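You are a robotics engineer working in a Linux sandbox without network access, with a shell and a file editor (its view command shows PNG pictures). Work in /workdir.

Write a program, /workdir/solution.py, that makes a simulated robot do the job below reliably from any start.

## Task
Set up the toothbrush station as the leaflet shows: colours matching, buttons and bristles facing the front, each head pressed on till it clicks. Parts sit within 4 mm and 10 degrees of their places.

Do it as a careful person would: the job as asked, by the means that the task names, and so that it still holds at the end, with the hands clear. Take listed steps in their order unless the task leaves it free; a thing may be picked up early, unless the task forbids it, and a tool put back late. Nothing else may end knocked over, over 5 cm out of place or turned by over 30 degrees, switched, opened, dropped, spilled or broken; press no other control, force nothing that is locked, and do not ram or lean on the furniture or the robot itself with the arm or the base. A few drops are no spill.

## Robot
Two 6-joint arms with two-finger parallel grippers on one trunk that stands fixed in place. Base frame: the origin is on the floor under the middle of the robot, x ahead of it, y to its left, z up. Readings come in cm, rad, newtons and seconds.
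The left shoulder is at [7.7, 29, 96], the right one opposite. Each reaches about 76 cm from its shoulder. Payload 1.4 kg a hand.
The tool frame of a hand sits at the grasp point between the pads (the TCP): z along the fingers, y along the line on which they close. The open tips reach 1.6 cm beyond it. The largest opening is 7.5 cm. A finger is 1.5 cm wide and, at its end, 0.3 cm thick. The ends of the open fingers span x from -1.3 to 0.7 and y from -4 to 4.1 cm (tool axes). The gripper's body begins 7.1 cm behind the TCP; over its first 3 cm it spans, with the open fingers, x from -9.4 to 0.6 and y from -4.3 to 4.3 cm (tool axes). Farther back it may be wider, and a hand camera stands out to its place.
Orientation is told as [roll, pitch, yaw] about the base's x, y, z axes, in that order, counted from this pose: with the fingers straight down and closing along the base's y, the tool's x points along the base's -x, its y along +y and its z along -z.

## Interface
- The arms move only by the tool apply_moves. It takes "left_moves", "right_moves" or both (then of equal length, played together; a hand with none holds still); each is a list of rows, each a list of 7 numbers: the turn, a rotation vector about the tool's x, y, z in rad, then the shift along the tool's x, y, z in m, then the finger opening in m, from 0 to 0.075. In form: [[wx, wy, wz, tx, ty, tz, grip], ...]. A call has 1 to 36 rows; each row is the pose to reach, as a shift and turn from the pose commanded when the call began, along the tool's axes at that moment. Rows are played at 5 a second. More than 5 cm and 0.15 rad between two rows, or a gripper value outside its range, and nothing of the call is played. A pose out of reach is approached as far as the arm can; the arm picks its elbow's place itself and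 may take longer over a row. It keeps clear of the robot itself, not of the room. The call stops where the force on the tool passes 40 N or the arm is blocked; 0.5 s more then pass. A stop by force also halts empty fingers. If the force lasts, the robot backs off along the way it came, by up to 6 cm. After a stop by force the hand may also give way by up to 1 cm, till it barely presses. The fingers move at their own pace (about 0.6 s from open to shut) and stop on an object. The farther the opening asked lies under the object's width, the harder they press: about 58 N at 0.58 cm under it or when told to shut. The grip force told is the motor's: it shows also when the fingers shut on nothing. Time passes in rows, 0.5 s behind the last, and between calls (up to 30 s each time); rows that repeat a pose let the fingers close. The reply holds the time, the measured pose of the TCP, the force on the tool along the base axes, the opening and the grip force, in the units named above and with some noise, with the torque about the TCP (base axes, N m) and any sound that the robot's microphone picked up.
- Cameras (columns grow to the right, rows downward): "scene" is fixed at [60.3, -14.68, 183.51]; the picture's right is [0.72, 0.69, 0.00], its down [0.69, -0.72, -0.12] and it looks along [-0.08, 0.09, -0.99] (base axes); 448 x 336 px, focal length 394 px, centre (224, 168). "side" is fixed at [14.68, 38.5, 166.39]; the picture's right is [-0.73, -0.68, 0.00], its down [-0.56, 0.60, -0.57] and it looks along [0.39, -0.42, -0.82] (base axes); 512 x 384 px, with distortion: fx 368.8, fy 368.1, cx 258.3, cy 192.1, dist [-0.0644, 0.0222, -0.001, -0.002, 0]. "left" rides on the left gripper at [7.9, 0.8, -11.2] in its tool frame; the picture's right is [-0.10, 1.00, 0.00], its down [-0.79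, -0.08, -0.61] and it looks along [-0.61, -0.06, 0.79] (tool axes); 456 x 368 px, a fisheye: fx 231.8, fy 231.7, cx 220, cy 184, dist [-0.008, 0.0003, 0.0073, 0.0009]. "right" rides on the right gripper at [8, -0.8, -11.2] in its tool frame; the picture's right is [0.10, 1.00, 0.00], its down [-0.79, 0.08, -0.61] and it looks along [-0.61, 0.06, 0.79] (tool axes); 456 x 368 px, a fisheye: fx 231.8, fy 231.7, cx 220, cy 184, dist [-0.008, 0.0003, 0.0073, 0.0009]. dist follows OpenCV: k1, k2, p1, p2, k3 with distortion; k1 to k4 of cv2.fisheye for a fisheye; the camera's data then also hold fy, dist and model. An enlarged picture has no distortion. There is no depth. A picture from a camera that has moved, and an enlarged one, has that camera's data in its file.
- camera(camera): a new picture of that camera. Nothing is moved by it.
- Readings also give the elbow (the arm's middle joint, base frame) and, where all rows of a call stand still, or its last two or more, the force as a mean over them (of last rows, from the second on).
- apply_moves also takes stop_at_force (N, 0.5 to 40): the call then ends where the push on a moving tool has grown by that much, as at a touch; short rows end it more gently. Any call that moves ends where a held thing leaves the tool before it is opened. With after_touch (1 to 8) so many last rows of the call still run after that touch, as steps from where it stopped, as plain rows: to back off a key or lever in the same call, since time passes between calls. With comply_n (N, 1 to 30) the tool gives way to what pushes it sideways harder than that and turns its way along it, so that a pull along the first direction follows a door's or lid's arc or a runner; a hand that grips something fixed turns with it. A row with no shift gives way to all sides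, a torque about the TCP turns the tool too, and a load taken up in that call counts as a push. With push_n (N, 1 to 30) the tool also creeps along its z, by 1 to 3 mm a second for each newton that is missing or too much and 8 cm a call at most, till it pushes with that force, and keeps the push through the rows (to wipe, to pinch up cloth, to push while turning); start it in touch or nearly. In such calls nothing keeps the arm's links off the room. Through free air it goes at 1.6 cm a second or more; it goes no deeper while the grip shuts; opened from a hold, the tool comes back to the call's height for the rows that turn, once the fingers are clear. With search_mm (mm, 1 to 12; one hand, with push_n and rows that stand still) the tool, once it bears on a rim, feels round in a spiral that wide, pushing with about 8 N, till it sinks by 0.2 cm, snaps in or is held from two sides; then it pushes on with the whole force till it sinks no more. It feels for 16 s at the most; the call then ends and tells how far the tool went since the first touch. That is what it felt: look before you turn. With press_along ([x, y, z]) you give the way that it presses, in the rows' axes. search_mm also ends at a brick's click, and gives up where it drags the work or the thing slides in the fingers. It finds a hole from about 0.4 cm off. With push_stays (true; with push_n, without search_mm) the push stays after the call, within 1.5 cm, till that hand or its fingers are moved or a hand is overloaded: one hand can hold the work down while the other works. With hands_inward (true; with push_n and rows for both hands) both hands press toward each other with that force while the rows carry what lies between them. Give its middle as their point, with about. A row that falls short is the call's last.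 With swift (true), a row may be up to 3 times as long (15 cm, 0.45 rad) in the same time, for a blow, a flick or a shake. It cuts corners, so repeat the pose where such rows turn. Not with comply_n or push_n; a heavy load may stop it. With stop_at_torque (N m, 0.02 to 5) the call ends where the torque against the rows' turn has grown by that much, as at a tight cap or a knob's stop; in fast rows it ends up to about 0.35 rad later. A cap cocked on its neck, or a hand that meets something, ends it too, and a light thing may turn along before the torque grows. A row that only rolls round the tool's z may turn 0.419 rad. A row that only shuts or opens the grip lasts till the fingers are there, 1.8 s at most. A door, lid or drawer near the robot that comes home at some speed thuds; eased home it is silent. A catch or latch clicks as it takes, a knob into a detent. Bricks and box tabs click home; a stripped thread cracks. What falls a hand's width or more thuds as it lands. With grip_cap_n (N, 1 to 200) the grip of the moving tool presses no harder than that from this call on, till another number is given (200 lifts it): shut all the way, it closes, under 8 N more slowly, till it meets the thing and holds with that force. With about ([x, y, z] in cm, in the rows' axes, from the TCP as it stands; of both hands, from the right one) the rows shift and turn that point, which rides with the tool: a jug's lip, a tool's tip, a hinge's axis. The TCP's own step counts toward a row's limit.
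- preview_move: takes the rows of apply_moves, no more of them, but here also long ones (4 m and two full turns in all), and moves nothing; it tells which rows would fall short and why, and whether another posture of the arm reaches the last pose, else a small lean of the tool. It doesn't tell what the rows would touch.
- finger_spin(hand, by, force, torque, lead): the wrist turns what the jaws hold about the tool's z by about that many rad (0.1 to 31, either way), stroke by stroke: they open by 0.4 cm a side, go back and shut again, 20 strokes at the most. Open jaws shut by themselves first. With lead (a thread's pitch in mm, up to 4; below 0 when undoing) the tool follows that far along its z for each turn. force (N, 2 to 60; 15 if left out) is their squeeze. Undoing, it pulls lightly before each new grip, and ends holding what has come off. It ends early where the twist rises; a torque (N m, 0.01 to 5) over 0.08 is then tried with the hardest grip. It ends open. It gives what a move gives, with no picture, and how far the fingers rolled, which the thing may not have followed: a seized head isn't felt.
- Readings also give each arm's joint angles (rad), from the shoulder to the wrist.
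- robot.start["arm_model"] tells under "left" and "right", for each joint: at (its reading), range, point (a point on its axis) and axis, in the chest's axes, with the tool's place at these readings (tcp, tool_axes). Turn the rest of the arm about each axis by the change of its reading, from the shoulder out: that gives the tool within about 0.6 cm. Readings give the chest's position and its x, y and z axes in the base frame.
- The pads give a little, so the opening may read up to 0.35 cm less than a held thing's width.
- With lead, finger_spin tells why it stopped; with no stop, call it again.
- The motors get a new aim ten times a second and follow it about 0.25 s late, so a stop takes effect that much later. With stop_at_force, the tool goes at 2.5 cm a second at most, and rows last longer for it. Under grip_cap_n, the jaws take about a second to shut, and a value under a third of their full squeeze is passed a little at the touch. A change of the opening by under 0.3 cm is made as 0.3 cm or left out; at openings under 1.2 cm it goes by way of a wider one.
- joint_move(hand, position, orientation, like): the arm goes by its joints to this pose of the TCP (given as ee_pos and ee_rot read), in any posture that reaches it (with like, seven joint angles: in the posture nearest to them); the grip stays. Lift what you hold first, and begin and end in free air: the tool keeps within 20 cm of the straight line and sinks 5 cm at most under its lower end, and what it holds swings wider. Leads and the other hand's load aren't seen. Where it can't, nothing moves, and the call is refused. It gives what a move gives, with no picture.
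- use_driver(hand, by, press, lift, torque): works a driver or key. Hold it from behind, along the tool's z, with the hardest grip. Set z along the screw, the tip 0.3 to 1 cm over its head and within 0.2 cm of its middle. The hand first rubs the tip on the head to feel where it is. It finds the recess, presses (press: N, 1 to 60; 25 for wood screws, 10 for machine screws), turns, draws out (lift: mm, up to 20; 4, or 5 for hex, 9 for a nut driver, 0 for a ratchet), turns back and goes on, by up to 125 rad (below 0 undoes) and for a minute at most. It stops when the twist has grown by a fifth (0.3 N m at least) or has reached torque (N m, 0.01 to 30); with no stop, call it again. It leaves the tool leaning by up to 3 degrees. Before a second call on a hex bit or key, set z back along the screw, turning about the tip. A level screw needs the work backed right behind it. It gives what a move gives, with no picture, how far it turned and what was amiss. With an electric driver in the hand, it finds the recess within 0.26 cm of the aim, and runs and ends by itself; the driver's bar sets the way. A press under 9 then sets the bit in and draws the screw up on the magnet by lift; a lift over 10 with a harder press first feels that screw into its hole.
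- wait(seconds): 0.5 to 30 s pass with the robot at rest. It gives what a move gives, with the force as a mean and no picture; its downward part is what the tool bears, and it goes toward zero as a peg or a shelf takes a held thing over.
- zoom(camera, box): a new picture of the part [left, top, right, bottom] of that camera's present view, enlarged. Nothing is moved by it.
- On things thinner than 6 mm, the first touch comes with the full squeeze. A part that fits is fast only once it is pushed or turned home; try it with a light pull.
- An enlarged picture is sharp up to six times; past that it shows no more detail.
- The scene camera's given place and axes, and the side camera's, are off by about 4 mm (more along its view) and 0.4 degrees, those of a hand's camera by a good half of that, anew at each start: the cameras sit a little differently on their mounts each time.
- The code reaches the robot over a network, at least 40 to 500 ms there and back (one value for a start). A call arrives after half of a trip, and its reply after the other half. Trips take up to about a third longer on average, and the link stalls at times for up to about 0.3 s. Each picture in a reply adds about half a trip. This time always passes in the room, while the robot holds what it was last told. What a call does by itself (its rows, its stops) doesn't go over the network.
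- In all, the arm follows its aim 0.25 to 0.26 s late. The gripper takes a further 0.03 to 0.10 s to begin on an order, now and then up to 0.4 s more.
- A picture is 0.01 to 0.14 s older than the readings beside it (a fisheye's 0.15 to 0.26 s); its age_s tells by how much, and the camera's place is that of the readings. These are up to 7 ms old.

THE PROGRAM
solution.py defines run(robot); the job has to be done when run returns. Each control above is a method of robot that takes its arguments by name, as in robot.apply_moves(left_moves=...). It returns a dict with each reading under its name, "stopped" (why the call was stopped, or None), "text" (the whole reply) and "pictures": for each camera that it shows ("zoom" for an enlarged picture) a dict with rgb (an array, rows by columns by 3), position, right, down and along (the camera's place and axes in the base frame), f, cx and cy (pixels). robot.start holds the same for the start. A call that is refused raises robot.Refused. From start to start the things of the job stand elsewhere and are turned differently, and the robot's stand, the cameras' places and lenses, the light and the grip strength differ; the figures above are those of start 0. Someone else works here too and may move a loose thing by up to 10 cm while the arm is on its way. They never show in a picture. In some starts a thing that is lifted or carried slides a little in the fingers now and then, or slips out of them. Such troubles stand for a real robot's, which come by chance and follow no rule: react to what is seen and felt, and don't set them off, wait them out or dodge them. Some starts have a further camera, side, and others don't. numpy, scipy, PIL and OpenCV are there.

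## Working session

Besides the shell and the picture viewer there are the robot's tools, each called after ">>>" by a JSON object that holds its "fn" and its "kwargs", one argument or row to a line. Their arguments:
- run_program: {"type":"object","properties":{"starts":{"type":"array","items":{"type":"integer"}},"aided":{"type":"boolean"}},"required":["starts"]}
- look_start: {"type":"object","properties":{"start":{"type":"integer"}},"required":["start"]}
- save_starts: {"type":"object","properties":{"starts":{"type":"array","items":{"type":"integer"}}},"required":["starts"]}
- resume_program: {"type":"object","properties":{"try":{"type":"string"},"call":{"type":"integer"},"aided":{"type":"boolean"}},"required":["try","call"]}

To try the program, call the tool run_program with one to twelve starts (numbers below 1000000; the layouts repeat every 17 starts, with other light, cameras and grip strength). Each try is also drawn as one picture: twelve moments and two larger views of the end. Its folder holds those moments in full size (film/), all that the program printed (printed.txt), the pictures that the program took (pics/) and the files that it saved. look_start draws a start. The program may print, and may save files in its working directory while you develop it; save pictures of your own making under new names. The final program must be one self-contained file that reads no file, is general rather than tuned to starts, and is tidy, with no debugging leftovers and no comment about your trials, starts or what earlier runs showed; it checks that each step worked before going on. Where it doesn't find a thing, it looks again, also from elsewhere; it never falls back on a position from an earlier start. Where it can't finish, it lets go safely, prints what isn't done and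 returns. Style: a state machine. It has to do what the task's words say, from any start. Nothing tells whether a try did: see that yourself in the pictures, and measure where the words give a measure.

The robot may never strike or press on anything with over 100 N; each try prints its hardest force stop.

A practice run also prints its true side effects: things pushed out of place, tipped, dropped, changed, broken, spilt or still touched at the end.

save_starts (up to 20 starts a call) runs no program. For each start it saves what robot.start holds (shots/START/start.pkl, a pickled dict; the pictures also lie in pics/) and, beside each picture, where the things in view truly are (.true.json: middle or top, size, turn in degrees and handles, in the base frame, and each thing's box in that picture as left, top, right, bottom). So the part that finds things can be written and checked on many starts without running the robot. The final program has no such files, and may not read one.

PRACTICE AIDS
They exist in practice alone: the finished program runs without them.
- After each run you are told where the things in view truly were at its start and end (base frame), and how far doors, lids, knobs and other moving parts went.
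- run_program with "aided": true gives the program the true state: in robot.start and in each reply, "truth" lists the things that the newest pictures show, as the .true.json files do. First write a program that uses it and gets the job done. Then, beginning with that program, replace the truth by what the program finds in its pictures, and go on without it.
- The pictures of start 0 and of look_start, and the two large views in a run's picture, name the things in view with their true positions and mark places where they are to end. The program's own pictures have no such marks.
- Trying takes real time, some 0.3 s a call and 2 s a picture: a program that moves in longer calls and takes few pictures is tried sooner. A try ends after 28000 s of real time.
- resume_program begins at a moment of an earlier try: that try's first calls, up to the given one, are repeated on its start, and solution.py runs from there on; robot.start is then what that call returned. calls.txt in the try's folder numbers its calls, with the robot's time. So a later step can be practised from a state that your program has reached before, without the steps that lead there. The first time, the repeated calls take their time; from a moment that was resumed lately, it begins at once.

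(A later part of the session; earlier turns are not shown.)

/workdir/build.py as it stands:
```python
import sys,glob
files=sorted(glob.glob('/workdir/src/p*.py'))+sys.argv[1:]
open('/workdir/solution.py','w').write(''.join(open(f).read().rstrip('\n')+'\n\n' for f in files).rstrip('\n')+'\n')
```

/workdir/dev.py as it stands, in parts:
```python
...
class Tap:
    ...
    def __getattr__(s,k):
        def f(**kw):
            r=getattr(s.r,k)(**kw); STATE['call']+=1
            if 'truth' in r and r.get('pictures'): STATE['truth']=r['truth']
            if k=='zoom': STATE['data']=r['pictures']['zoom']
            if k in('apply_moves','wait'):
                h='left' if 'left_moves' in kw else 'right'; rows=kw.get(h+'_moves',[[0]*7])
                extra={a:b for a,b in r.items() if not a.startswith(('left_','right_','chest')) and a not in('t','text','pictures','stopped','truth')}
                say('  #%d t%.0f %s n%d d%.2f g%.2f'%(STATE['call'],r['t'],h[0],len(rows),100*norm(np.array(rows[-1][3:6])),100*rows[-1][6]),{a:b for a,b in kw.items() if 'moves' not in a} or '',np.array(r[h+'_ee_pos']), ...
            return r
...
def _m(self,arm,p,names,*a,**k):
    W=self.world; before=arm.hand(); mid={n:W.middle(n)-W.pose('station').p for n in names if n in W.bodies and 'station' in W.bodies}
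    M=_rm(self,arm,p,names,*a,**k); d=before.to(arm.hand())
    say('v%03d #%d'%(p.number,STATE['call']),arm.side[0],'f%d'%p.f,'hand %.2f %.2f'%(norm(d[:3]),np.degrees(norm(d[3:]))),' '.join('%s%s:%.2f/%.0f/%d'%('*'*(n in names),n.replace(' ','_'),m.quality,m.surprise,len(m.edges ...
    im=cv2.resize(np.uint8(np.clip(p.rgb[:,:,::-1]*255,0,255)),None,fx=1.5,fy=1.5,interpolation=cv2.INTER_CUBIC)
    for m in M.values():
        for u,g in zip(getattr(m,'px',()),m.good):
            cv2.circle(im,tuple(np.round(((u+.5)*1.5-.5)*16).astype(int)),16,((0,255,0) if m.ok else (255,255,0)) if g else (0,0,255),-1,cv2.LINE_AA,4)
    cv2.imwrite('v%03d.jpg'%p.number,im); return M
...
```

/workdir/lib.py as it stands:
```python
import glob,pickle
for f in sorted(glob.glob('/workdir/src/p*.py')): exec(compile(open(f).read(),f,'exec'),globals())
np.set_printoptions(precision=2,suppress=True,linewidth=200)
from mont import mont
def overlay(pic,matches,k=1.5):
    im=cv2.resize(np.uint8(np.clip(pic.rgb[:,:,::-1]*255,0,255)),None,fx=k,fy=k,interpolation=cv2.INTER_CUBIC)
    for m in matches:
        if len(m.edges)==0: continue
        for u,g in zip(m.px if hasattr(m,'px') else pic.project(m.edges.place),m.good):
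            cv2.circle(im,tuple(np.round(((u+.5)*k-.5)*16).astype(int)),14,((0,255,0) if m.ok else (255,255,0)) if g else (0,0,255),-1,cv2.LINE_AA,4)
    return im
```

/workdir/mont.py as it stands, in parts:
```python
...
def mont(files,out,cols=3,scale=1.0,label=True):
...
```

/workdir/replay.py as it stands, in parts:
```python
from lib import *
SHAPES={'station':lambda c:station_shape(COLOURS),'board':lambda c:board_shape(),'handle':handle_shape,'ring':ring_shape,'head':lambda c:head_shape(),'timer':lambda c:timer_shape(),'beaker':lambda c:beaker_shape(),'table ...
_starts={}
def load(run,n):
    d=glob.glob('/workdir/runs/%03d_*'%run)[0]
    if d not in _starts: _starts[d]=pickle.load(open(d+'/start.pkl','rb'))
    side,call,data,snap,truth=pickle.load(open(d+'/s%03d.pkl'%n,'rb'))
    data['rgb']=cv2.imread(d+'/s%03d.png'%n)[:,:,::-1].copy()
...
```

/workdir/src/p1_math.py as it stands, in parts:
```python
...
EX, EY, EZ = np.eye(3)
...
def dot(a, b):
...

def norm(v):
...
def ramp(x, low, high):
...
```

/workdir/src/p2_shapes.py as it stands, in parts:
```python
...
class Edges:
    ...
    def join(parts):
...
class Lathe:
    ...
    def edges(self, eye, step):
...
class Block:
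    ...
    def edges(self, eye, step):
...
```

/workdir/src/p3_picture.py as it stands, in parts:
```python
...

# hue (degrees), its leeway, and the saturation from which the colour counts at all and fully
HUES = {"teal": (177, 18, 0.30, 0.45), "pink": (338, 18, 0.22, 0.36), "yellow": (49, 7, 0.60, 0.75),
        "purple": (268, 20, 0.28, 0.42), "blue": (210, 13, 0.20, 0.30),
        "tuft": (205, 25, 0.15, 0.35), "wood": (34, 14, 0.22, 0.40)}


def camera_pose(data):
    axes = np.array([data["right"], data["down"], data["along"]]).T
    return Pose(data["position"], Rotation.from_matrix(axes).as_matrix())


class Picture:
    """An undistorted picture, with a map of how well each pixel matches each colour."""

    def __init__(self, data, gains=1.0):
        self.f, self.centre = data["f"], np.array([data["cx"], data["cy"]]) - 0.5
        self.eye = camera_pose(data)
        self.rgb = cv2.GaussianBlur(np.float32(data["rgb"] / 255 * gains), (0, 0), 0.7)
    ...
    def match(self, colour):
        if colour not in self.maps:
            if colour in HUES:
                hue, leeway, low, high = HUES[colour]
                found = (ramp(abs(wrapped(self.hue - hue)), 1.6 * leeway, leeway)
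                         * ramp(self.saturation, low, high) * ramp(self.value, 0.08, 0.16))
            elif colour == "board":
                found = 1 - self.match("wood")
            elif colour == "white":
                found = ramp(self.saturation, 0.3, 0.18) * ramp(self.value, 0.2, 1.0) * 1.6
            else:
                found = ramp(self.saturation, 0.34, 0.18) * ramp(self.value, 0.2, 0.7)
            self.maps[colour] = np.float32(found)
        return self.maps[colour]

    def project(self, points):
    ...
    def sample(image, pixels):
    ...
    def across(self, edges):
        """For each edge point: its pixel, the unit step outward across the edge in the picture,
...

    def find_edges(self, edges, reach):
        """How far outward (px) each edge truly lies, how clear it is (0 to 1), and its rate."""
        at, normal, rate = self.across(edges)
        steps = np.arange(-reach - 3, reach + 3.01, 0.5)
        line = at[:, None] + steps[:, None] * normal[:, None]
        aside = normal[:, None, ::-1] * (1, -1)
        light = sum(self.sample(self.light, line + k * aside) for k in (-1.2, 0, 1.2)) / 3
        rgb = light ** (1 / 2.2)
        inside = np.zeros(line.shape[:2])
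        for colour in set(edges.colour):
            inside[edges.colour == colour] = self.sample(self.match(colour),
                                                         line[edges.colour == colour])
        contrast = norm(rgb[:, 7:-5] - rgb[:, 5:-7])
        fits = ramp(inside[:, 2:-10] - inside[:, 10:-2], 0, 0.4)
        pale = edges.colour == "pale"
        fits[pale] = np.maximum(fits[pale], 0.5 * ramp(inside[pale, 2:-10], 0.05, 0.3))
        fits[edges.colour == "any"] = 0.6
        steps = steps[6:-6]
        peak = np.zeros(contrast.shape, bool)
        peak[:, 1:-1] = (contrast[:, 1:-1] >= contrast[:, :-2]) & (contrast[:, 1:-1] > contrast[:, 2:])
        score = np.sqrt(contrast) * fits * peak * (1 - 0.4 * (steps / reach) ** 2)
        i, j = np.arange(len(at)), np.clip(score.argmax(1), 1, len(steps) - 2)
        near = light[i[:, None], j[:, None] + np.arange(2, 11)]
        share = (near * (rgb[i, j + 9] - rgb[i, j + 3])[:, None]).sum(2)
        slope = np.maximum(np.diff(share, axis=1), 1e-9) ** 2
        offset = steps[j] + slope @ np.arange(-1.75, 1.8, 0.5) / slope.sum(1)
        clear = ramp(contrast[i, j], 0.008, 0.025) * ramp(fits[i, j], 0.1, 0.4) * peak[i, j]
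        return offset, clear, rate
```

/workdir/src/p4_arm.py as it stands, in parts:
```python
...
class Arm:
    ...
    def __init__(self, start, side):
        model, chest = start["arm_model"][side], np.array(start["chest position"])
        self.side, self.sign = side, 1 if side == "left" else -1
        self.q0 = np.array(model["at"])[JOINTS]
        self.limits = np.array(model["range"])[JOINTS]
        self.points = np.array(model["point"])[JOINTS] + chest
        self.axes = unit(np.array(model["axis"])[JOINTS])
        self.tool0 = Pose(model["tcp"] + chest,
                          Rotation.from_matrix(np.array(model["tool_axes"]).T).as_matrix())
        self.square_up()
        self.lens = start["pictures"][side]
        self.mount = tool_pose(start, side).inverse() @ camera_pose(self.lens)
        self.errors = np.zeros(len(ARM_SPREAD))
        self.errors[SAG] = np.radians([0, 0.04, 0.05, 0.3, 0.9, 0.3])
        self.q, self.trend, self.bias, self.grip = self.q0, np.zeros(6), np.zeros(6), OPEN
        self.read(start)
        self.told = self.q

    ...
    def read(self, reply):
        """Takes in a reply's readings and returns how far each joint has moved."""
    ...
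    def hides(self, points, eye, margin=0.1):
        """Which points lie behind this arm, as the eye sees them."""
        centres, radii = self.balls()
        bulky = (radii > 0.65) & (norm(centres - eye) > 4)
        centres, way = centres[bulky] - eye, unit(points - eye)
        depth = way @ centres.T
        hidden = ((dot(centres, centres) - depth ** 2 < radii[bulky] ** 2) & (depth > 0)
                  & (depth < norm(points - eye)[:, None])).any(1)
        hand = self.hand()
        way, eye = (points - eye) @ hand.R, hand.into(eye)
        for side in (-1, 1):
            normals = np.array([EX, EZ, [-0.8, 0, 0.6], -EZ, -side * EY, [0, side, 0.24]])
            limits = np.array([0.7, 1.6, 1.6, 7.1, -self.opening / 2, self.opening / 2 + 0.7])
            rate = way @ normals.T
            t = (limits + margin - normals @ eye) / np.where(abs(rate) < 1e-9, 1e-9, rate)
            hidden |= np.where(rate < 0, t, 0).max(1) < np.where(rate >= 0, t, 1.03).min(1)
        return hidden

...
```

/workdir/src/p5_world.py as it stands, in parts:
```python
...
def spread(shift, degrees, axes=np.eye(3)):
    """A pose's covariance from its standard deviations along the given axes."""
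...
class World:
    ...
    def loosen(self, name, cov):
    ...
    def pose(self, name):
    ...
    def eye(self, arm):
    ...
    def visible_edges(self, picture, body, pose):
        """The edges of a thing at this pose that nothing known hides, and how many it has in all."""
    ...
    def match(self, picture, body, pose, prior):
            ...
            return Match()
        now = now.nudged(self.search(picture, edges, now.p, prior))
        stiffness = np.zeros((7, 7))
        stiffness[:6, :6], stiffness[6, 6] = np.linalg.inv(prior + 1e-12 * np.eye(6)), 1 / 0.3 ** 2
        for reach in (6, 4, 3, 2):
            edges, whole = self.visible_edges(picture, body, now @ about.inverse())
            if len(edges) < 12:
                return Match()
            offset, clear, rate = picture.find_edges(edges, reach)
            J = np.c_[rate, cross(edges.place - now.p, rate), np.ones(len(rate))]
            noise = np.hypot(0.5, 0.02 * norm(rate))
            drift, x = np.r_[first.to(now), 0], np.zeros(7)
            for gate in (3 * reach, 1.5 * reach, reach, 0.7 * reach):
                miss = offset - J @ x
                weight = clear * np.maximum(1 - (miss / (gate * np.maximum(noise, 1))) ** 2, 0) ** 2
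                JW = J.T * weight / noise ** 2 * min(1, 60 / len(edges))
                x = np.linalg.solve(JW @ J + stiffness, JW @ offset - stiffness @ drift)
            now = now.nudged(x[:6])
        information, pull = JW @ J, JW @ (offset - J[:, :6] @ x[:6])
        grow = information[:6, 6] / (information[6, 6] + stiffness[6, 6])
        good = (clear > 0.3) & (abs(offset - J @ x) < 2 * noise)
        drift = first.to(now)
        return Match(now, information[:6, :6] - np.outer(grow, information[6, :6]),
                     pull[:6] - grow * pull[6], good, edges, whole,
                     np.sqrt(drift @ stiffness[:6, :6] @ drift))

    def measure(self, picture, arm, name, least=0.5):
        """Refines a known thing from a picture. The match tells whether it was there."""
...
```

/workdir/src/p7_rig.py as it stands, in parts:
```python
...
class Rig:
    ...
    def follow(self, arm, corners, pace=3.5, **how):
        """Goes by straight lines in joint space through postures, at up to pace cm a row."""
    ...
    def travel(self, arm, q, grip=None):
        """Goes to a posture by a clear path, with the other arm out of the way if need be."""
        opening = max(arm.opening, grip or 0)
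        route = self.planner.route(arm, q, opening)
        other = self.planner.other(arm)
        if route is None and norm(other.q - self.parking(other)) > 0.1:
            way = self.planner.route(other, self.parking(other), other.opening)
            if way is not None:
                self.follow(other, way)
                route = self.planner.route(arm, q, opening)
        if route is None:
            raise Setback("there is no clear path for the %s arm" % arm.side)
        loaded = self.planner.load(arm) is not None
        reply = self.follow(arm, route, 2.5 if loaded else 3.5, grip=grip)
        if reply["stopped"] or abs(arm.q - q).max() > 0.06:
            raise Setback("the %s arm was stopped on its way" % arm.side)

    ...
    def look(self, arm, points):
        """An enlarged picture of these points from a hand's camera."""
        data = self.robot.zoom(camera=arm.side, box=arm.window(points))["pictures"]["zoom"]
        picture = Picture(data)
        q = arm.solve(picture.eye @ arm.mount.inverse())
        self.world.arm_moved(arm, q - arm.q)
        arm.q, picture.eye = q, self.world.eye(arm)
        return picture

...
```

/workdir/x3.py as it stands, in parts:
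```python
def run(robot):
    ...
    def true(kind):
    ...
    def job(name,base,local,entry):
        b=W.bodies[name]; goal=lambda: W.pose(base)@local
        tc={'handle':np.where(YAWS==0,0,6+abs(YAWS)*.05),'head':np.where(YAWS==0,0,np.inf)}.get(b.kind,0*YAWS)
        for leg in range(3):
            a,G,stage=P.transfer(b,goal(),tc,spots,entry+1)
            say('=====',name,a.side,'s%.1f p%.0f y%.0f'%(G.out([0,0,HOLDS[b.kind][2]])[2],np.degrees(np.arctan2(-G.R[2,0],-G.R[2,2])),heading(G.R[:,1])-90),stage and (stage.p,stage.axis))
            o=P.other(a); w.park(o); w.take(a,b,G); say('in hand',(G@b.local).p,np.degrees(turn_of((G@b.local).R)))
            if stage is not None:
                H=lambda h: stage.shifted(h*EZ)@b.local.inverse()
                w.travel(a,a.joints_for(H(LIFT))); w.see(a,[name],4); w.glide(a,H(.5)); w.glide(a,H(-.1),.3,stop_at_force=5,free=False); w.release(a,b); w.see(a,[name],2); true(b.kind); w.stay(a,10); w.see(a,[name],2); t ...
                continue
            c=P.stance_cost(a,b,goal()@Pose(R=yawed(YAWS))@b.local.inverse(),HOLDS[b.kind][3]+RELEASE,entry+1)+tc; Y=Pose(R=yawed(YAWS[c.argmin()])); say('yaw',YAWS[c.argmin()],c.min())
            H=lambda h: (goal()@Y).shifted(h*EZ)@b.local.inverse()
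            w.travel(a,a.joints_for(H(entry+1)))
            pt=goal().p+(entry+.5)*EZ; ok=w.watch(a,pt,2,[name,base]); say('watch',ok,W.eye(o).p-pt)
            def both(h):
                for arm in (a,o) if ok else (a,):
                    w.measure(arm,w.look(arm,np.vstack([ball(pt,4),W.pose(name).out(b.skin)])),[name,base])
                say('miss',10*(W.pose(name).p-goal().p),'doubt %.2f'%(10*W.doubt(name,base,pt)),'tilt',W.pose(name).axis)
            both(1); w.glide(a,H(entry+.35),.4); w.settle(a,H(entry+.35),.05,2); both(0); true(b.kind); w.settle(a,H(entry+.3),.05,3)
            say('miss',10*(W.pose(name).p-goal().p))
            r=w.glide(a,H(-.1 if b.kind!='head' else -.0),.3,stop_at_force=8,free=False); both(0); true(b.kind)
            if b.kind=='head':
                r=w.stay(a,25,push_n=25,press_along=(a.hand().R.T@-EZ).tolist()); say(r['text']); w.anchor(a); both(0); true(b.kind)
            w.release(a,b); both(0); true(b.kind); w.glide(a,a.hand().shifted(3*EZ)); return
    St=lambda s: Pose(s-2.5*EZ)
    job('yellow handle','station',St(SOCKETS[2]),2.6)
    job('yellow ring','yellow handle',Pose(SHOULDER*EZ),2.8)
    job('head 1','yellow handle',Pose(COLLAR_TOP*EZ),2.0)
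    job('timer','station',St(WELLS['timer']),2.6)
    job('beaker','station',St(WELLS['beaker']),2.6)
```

View /workdir/tmp/m.png

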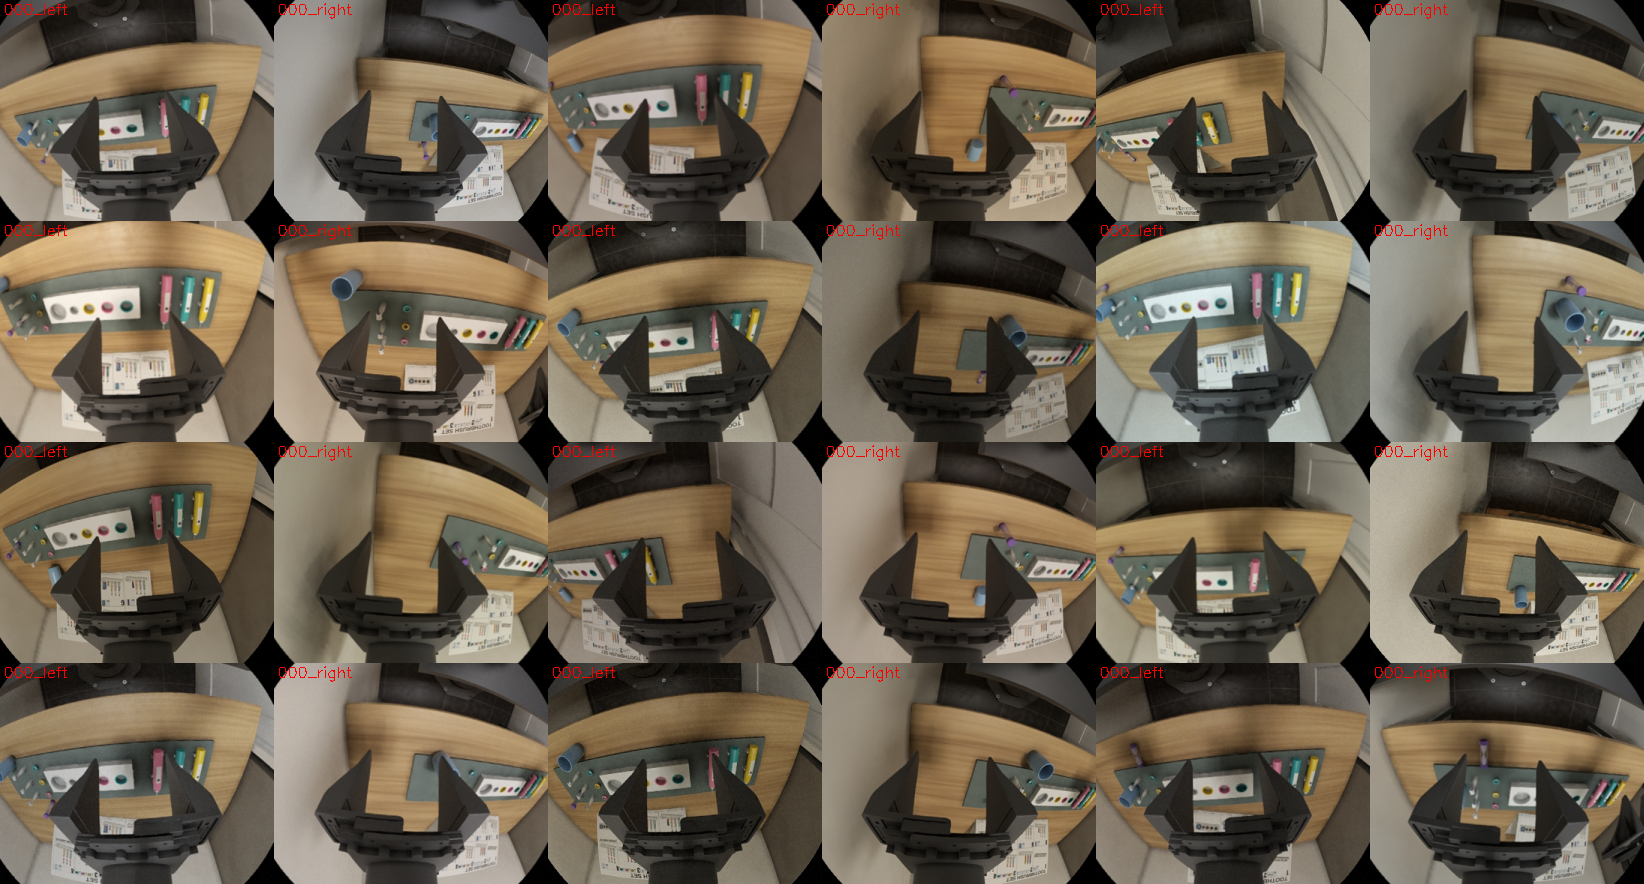

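```bash
cd /workdir && cat > c2.py <<'EOF'
from replay import *
import collections
S=collections.defaultdict(list)
G={'left':1/np.array([1.023,1.004,.973]),'right':1/np.array([.996,1,1.004])}
for n in range(3,29):
    W,arm,data,_=load(11,n); p=Picture(data,G[arm.side]); p.eye=W.eye(arm)
    for b in W.bodies.values():
        if not b.shape: continue
        m=W.measure(p,arm,b.name,0.15)
        if not m.ok: continue
        e,_=W.visible_edges(p,b,W.pose(b.name))
        if not len(e): continue
        at,nrm,rate=p.across(e)
        for k in (2,5):
            u=(at-k*nrm)[None]; c=p.sample(p.rgb,u); h=cv2.cvtColor(c,cv2.COLOR_RGB2HSV)[0]
            for col,x,r in zip(e.colour,h,norm(rate)):
                if k/r<.5: S[col+'/'+b.kind,k].append(x)
        if b.kind=='board':
            c=p.sample(p.rgb,(at+5*nrm)[None]); S['wood',5]+=list(cv2.cvtColor(c,cv2.COLOR_RGB2HSV)[0])
for k,v in sorted(S.items()):
    v=np.array(v); print(k,len(v),*[np.percentile(v[:,i],[2,10,50,90,98]) for i in range(3)])
EOF
python3 c2.py
```

```text
('any/handle', 2) 293 [24.31 29.88 33.86 38.05 41.76] [0.03 0.05 0.11 0.26 0.32] [0.19 0.34 0.54 0.68 0.71]
('any/handle', 5) 228 [22.79 29.36 34.06 38.98 47.26] [0.02 0.05 0.13 0.26 0.33] [0.13 0.23 0.48 0.65 0.7 ]
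('blue/beaker', 2) 69 [194.94 199.23 208.29 210.67 211.13] [0.15 0.18 0.26 0.39 0.4 ] [0.2  0.25 0.49 0.59 0.65]
('blue/beaker', 5) 8 [200.65 201.6  207.79 209.5  209.95] [0.26 0.26 0.3  0.32 0.33] [0.26 0.27 0.44 0.52 0.53]
('board/board', 2) 610 [ 30.32  35.28  85.   122.32 139.81] [0.01 0.06 0.07 0.35 0.41] [0.16 0.25 0.43 0.48 0.91]
('board/board', 5) 393 [ 35.39  54.08 153.85 161.87 167.41] [0.   0.07 0.08 0.14 0.19] [0.13 0.2  0.43 0.47 0.91]
('pale/handle', 2) 155 [  8.4   31.07  41.13 341.88 355.52] [0.03 0.09 0.19 0.49 0.62] [0.16 0.21 0.6  0.8  0.84]
('pale/handle', 5) 118 [ 29.53  34.54  40.56 340.79 348.46] [0.1  0.12 0.23 0.67 0.7 ] [0.15 0.17 0.56 0.76 0.8 ]
('pale/head', 2) 420 [ 30.71  33.91  46.96 107.74 208.39] [0.01 0.02 0.04 0.11 0.16] [0.26 0.38 0.54 0.74 0.8 ]
('pale/head', 5) 190 [ 26.03  35.26  43.72  70.35 210.65] [0.   0.02 0.06 0.11 0.13] [0.25 0.32 0.49 0.67 0.75]
('pink/handle', 2) 551 [151.82 305.76 341.26 349.83 355.17] [0.01 0.08 0.31 0.43 0.46] [0.18 0.24 0.66 0.83 0.88]
('pink/handle', 5) 394 [  8.64 334.42 341.2  348.72 353.43] [0.08 0.2  0.36 0.46 0.47] [0.18 0.26 0.65 0.82 0.89]
('pink/ring', 2) 34 [335.98 336.97 339.78 355.25 356.58] [0.16 0.19 0.29 0.33 0.34] [0.27 0.38 0.77 0.85 0.86]
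('pink/ring', 5) 34 [337.1  337.61 339.6  344.9  348.12] [0.26 0.28 0.38 0.41 0.42] [0.43 0.44 0.59 0.82 0.85]
('pink/station', 2) 327 [336.17 337.27 339.87 353.06 357.63] [0.24 0.26 0.32 0.39 0.41] [0.38 0.48 0.68 0.83 0.87]
('pink/station', 5) 238 [336.21 337.66 342.14 348.13 351.89] [0.29 0.31 0.39 0.45 0.49] [0.39 0.52 0.66 0.86 0.88]
('purple/timer', 2) 32 [267.22 268.31 275.73 283.31 305.46] [0.23 0.31 0.36 0.45 0.46] [0.21 0.32 0.41 0.6  0.63]
('purple/timer', 5) 2 [268.08 268.36 269.79 271.22 271.5 ] [0.46 0.46 0.48 0.49 0.49] [0.42 0.42 0.43 0.44 0.44]
('teal/handle', 2) 638 [160.37 168.07 179.4  181.69 182.77] [0.04 0.12 0.46 0.56 0.6 ] [0.19 0.23 0.58 0.8  0.83]
('teal/handle', 5) 545 [159.78 169.82 179.71 183.39 252.27] [0.   0.11 0.52 0.67 0.69] [0.19 0.27 0.51 0.81 0.87]
('teal/ring', 2) 88 [147.11 154.59 173.28 179.38 180.59] [0.09 0.12 0.45 0.56 0.63] [0.18 0.19 0.32 0.51 0.55]
('teal/ring', 5) 76 [149.32 153.53 173.64 177.29 178.16] [0.09 0.12 0.5  0.63 0.73] [0.18 0.2  0.24 0.46 0.48]
('teal/station', 2) 250 [180.03 180.35 181.38 182.09 182.5 ] [0.29 0.36 0.49 0.59 0.64] [0.33 0.43 0.56 0.66 0.73]
('teal/station', 5) 173 [179.38 180.08 181.16 181.84 182.29] [0.45 0.53 0.61 0.72 0.76] [0.27 0.33 0.44 0.7  0.74]
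('tuft/head', 2) 118 [ 34.33 197.59 206.08 208.01 208.29] [0.07 0.15 0.35 0.46 0.5 ] [0.19 0.34 0.38 0.48 0.65]
('tuft/head', 5) 42 [107.28 193.28 205.79 206.81 207.78] [0.03 0.09 0.38 0.49 0.54] [0.19 0.23 0.38 0.49 0.57]
('white/handle', 2) 387 [ 24.56  31.66  39.18 186.31 339.47] [0.   0.01 0.08 0.27 0.39] [0.07 0.13 0.52 0.83 0.87]
('white/handle', 5) 327 [ 18.47  32.24  38.77  77.71 345.21] [0.   0.03 0.13 0.46 0.65] [0.07 0.13 0.51 0.8  0.86]
('white/station', 2) 1107 [  7.37  24.38  44.44 286.05 347.53] [0.   0.   0.01 0.08 0.12] [0.51 0.59 0.81 0.9  0.93]
('white/station', 5) 744 [ 12.62  27.38  40.72 277.47 345.11] [0.   0.   0.01 0.11 0.14] [0.5  0.57 0.79 0.9  0.93]
('wood', 5) 679 [30.67 31.94 34.22 35.8  36.93] [0.14 0.31 0.4  0.43 0.49] [0.27 0.39 0.6  0.68 0.71]
('yellow/handle', 2) 2308 [31.97 38.33 43.72 48.89 50.78] [0.12 0.39 0.67 0.78 0.84] [0.11 0.24 0.55 0.71 0.8 ]
('yellow/handle', 5) 2243 [32.02 39.41 44.18 49.36 51.35] [0.13 0.52 0.72 0.83 0.88] [0.1  0.22 0.54 0.7  0.8 ]
('yellow/ring', 2) 74 [42.77 43.35 45.8  49.23 49.8 ] [0.38 0.4  0.62 0.71 0.72] [0.18 0.24 0.63 0.77 0.79]
('yellow/ring', 5) 70 [42.09 42.75 45.35 48.43 49.37] [0.39 0.42 0.67 0.75 0.77] [0.19 0.25 0.5  0.74 0.77]
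('yellow/station', 2) 323 [39.41 41.16 43.5  49.19 50.27] [0.38 0.48 0.63 0.71 0.77] [0.37 0.42 0.5  0.71 0.76]
('yellow/station', 5) 234 [39.19 40.26 43.42 45.21 46.96] [0.42 0.55 0.77 0.87 0.9 ] [0.25 0.36 0.43 0.57 0.69]
```

```bash
cd /workdir && python3 - <<'EOF'
import re
s=open('src/p3_picture.py').read()
a=s.index('# hue (degrees)'); b=s.index('def camera_pose')
s=s[:a]+'''# hue (degrees), its leeway, and the saturation from which the colour counts at all and fully
HUES = {"teal": (177, 18, 0.17, 0.34), "pink": (343, 16, 0.14, 0.27), "yellow": (47, 10, 0.26, 0.42),
        "purple": (272, 20, 0.20, 0.35), "blue": (208, 13, 0.14, 0.25),
        "tuft": (205, 20, 0.12, 0.30), "wood": (33, 8, 0.18, 0.32)}


def white_balance(rgb):
    """The gains that turn the brightest pale parts of a picture grey."""
    pixels = cv2.blur(np.float32(rgb), (5, 5)).reshape(-1, 3)
    pixels = pixels[(pixels.min(1) > 0.7 * pixels.max(1)) & (pixels.max(1) < 250)]
    if len(pixels) < 500:
        return np.ones(3)
    white = pixels[np.argsort(-pixels.min(1))[:max(len(pixels) // 25, 200)]].mean(0)
    return white.mean() / white


'''+s[b:]
s=s.replace('''                         * ramp(self.saturation, low, high) * ramp(self.value, 0.08, 0.16))
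''','''                         * ramp(self.saturation, low, high) * ramp(self.value, 0.05, 0.12))
                if colour in ("yellow", "wood"):
                    yellowish = ramp(self.hue + 22 * self.saturation, 47, 52)
                    found *= yellowish if colour == "yellow" else 1 - yellowish
''')
a=s.index('    def find_edges')
s=s[:a]+'''    def find_edges(self, edges, reach):
        """For each edge point: how far outward (px) the edge truly lies, how sharp it is and how
        well its colours fit (both 0 to 1), and its rate."""
        at, normal, rate = self.across(edges)
        steps = np.arange(-reach - 5, reach + 3.01, 0.5)
        line = at[:, None] + steps[:, None] * normal[:, None]
        aside = normal[:, None, ::-1] * (1, -1)
        light = sum(self.sample(self.light, line[:, 4:] + k * aside) for k in (-1.2, 0, 1.2)) / 3
        rgb = light ** (1 / 2.2)
        match = np.zeros(line.shape[:2])
        for colour in set(edges.colour):
            match[edges.colour == colour] = self.sample(self.match(colour), line[edges.colour == colour])
        contrast = norm(rgb[:, 7:-5] - rgb[:, 5:-7])
        inside, outside = np.maximum(match[:, 6:-10], 0.7 * match[:, :-16]), match[:, 14:-2]
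        fits = ramp(inside - outside, 0, 0.4)
        pale = edges.colour == "pale"
        fits[pale] = np.maximum(fits[pale], 0.5 * ramp(inside[pale], 0.05, 0.3))
        fits[edges.colour == "any"] = 0.6
        steps = steps[10:-6]
        peak = np.zeros(contrast.shape, bool)
        peak[:, 1:-1] = (contrast[:, 1:-1] >= contrast[:, :-2]) & (contrast[:, 1:-1] > contrast[:, 2:])
        score = np.sqrt(contrast) * (0.15 + fits) * peak * (1 - 0.4 * (steps / reach) ** 2)
        i, j = np.arange(len(at)), np.clip(score.argmax(1), 1, len(steps) - 2)
        near = light[i[:, None], j[:, None] + np.arange(2, 11)]
        share = (near * (rgb[i, j + 9] - rgb[i, j + 3])[:, None]).sum(2)
        slope = np.maximum(np.diff(share, axis=1), 1e-9) ** 2
        offset = steps[j] + slope @ np.arange(-1.75, 1.8, 0.5) / slope.sum(1)
        return offset, ramp(contrast[i, j], 0.008, 0.025) * peak[i, j], ramp(fits[i, j], 0.05, 0.35), rate
'''
open('src/p3_picture.py','w').write(s)
s=open('src/p5_world.py').read()
s=s.replace("offset, clear, rate = picture.find_edges(edges, reach)","offset, sharp, fits, rate = picture.find_edges(edges, reach)")
s=s.replace("weight = clear * np.maximum(1 - (miss / (gate * np.maximum(noise, 1))) ** 2, 0) ** 2","weight = np.maximum(1 - (miss / (gate * np.maximum(noise, 1))) ** 2, 0) ** 2\n                weight *= sharp * (0.2 + 0.8 * fits)")
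s=s.replace("good = (clear > 0.3) & (abs(offset - J @ x) < 2 * noise)","good = (sharp * fits > 0.3) & (abs(offset - J @ x) < 2 * noise)")
open('src/p5_world.py','w').write(s)
s=open('src/p4_arm.py').read()
s=s.replace("hidden = ((dot(centres, centres) - depth ** 2 < radii[bulky] ** 2) & (depth > 0)","hidden = ((dot(centres, centres) - depth ** 2 < (radii[bulky] + 0.4) ** 2) & (depth > 0)")
s=s.replace('''        self.lens = start["pictures"][side]
''','''        self.lens = start["pictures"][side]
        self.gains = white_balance(self.lens["rgb"])
''')
open('src/p4_arm.py','w').write(s)
s=open('src/p7_rig.py').read()
s=s.replace("picture = Picture(data)","picture = Picture(data, arm.gains)")
open('src/p7_rig.py','w').write(s)
EOF
cat > c3.py <<'EOF'
from lib import *
import json
for n in range(17):
    s=pickle.load(open(f'shots/{n}/start.pkl','rb')); out=[]
    for h in('left','right'):
        rgb=s['pictures'][h]['rgb']; g=white_balance(rgb); t=[t for t in json.load(open(f'shots/{n}/pics/000_{h}.true.json'))['things'] if 'station' in t['name']]
        if t:
            l,u,r,b=[max(int(v),0) for v in t[0]['box']]; P=cv2.blur(np.float32(rgb),(3,3))[u:b,l:r].reshape(-1,3); w=P[np.argsort(-P.min(1))[:len(P)//15]].mean(0); out+=[100*g,100*w.mean()/w,'%d'%w.mean()]
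        else: out+=[100*g,None]
    print(n,*out)
EOF
python3 c3.py
cat > r1.py <<'EOF'
from replay import *
import sys
run=int(sys.argv[1]); ims=[]
for n in map(int,sys.argv[2:]):
    W,arm,data,_=load(run,n); p=Picture(data,arm.gains); M={}
    for b in sorted(W.bodies.values(),key=lambda b:b.kind not in('station','board')):
        if b.shape:
            e=W.eye(arm); m=W.measure(p,arm,b.name); p.eye=e
            if len(m.edges): m.px=p.project(m.edges.place); M[b.name]=m
    print(n,' '.join('%s:%.2f/%.0f/%d'%(k.replace(' ','_'),m.quality,m.surprise,len(m.edges)) for k,m in M.items())); ims.append(overlay(p,M.values(),1.2))
mont(ims,'tmp/m.png',3)
EOF
python3 r1.py 11 12 20 24 26 27 28
```

```text
0 [ 96.57  99.6  104.12] [ 97.68  99.67 102.78] 208 [ 99.23  99.83 100.95] [100.49 100.02  99.5 ] 216
1 [ 96.48 100.66 103.09] [ 96.87 100.87 102.43] 194 [ 90.93  98.73 112.69] [ 92.04  99.1  110.56] 192
2 [ 94.66  97.96 108.37] None [ 97.46  98.53 104.28] None
3 [ 96.23  99.47 104.66] [ 96.56  99.53 104.2 ] 239 [ 93.83  99.71 107.38] [ 94.7   99.72 106.24] 209
4 [ 95.72  98.34 106.57] [ 97.61  98.73 103.88] 204 [ 94.52  98.86 107.47] [ 95.77  99.24 105.47] 161
5 [103.76  98.1   98.34] [104.03  98.34  97.86] 232 [100.07  98.53 101.44] [100.85  98.84 100.34] 220
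6 [ 94.87  98.91 106.96] [ 95.28  98.98 106.36] 181 [ 95.95  97.85 106.85] [ 97.22  98.36 104.74] 216
7 [ 94.74  99.64 106.29] None [ 94.64  99.77 106.27] None
8 [ 96.43  98.   106.09] [ 97.69  98.1  104.49] 209 [ 95.78  98.33 106.5 ] [ 97.32  98.67 104.28] 214
9 [ 99.21  99.56 101.24] [ 99.89  99.7  100.42] 196 [ 96.93 100.03 103.23] [ 98.12 100.14 101.8 ] 212
10 [ 95.33  98.26 107.15] [ 96.51  98.45 105.47] 171 [ 94.78  98.96 107.01] [ 96.13  99.34 104.93] 194
11 [ 95.77  99.22 105.49] [ 96.99  99.48 103.77] 183 [ 98.36  98.83 102.94] [ 99.57  99.05 101.42] 206
12 [ 95.23  99.62 105.69] None [ 94.08  99.07 107.8 ] None
13 [ 93.42  98.98 108.78] [ 93.81  99.08 108.14] 169 [ 92.74  99.35 109.26] [ 94.01  99.67 107.17] 186
14 [ 96.34  98.81 105.26] [ 97.38  99.14 103.7 ] 171 [ 96.45  98.61 105.36] [ 97.63  98.95 103.61] 228
15 [ 95.63  99.43 105.43] [ 96.4   99.74 104.17] 220 [ 98.92  98.84 102.32] [ 99.77  99.16 101.08] 207
16 [ 96.28  99.02 105.1 ] [ 97.03  99.22 104.  ] 231 [ 98.63  99.11 102.34] [ 99.62  99.33 101.07] 192
12 board:1.00/1/12 pink_handle:0.82/3/33 teal_handle:0.95/3/94 yellow_handle:0.95/2/237
20 station:0.99/1/142 board:0.93/1/29 yellow_handle:0.64/1/110
24 station:0.91/1/160 yellow_handle:0.60/1/106
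26 station:1.00/2/156 yellow_handle:0.93/1/213
27 station:0.95/3/190 board:1.00/1/61 pink_handle:0.95/1/38 teal_handle:1.00/0/29 yellow_handle:0.72/3/128
28 board:0.30/1/20 teal_ring:0.67/4/64 yellow_ring:0.80/1/64 pink_ring:1.00/2/36 head_2:0.94/2/18
```

View /workdir/tmp/m.png

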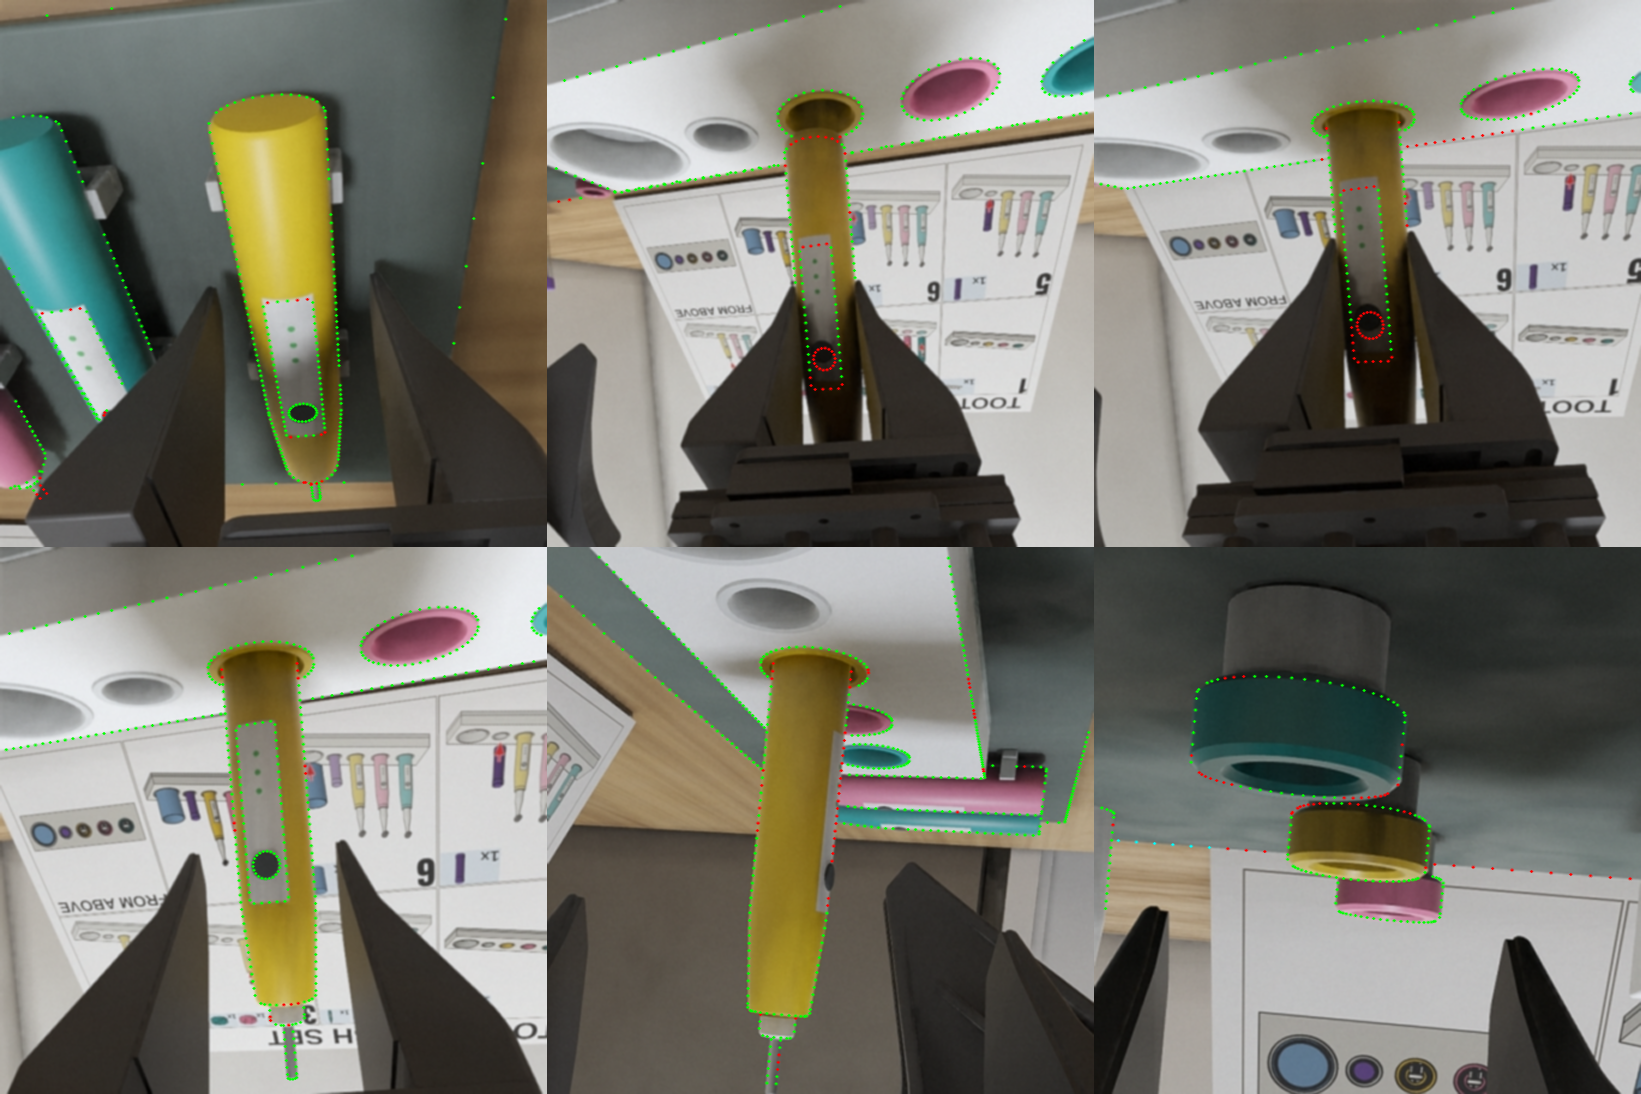

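```bash
cd /workdir && python3 - <<'EOF'
s=open('src/p7_rig.py').read()
s=s.replace('''        loaded = self.planner.load(arm) is not None
        reply = self.follow(arm, route, 2.5 if loaded else 3.5, grip=grip)
''','''        load = self.planner.load(arm)
        reply = self.follow(arm, route, 2.5 if load else 3.5, grip=grip)
        if load:
            self.world.loosen(load.name, spread([0.2, 0.01, 0.2], [0.2, 2.0, 0.2]))
''')
open('src/p7_rig.py','w').write(s)
s=open('dev.py').read()
s=s.replace("if not a.startswith(('left_','right_','chest')) and a not in","if not a.startswith(('left_','right_','chest','stopped in')) and 'allow a turn' not in a and a not in")
s=s.replace("('STOP '+r['stopped'])","('STOP '+r['stopped'][:75])")
open('dev.py','w').write(s)
s=open('x3.py').read()
s=s.replace("s-2.5*EZ","s-2.0*EZ").replace(",2.6)",",2.1)").replace("H(-.1 if b.kind!='head' else -.0)","H(-.4 if b.kind!='head' else -.0)")
open('x3.py','w').write(s)
EOF
python3 build.py xlib.py x3.py dev.py
```

```text
(no output)
```

>>> {"fn": "run_program", "kwargs": {
  "starts": [9],
  "aided": true
}}

```text
start 9: the program ran to its end; ended at 349 s after 184 calls; force stops 0; side effects: none; picture: runs/012_start9/film.png
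truly, at the start (base frame, cm): toothbrush handle middle [48.0, 26.4, 77.0], turned -90.0 degrees; name ring middle [42.0, -19.5, 76.5], turned -90.0 degrees; toothbrush handle middle [48.0, 20.2, 77.0], turned -90.0 degrees; name ring middle [54.0, -19.5, 76.5], turned -90.0 degrees; toothbrush handle middle [48.0, 32.6, 77.0], turned -90.0 degrees; name ring middle [48.0, -19.5, 76.5], turned -90.0 degrees; sand timer middle [60.3, -21.7, 78.3], turned -4.0 degrees; rinsing beaker middle [38.6, -32.1, 79.6], turned 14.0 degrees; brush head middle [53.8, -26.0, 78.9], turned -80.0 degrees; brush head middle [47.8, -26.0, 78.9], turned -98.0 degrees; brush head middle [41.8, -26.0, 78.9], turned -86.0 degrees; toothbrush station middle [47.0, -1.0, 76.7], turned -90.0 degrees; toothbrush board middle [48.0, -1.0, 75.4], turned -90.0 degrees
truly, at the end (base frame, cm): toothbrush handle middle [48.0, 26.4, 77.0], turned -90.0 degrees; name ring middle [42.0, -19.5, 76.5], turned -90.0 degrees; toothbrush handle middle [48.0, 20.2, 77.0], turned -90.0 degrees; name ring middle [54.0, -19.5, 76.5], turned -90.0 degrees; toothbrush handle middle [47.6, -1.0, 84.3], turned -94.0 degrees; name ring middle [47.7, -1.0, 90.1], turned 3.0 degrees; sand timer middle [47.6, -5.5, 80.5], turned 135.0 degrees; rinsing beaker middle [47.6, -11.1, 80.6], turned 155.0 degrees; brush head middle [53.8, -26.0, 78.9], turned -80.0 degrees; brush head middle [54.3, 0.0, 77.5], turned -86.0 degrees; brush head middle [41.8, -26.0, 78.9], turned -86.0 degrees; toothbrush station middle [47.0, -1.0, 76.7], turned -90.0 degrees; toothbrush board middle [48.0, -1.0, 75.4], turned -90.0 degrees; toothbrush leaflet middle [78.9, -3.5, 87.3], turned -101.0 degrees
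truly, parts that move: bathroom door turns from 0 (shut) to 100 (open) degrees: 0 at the start, 0 to 0 on the way, 0 at the end
```

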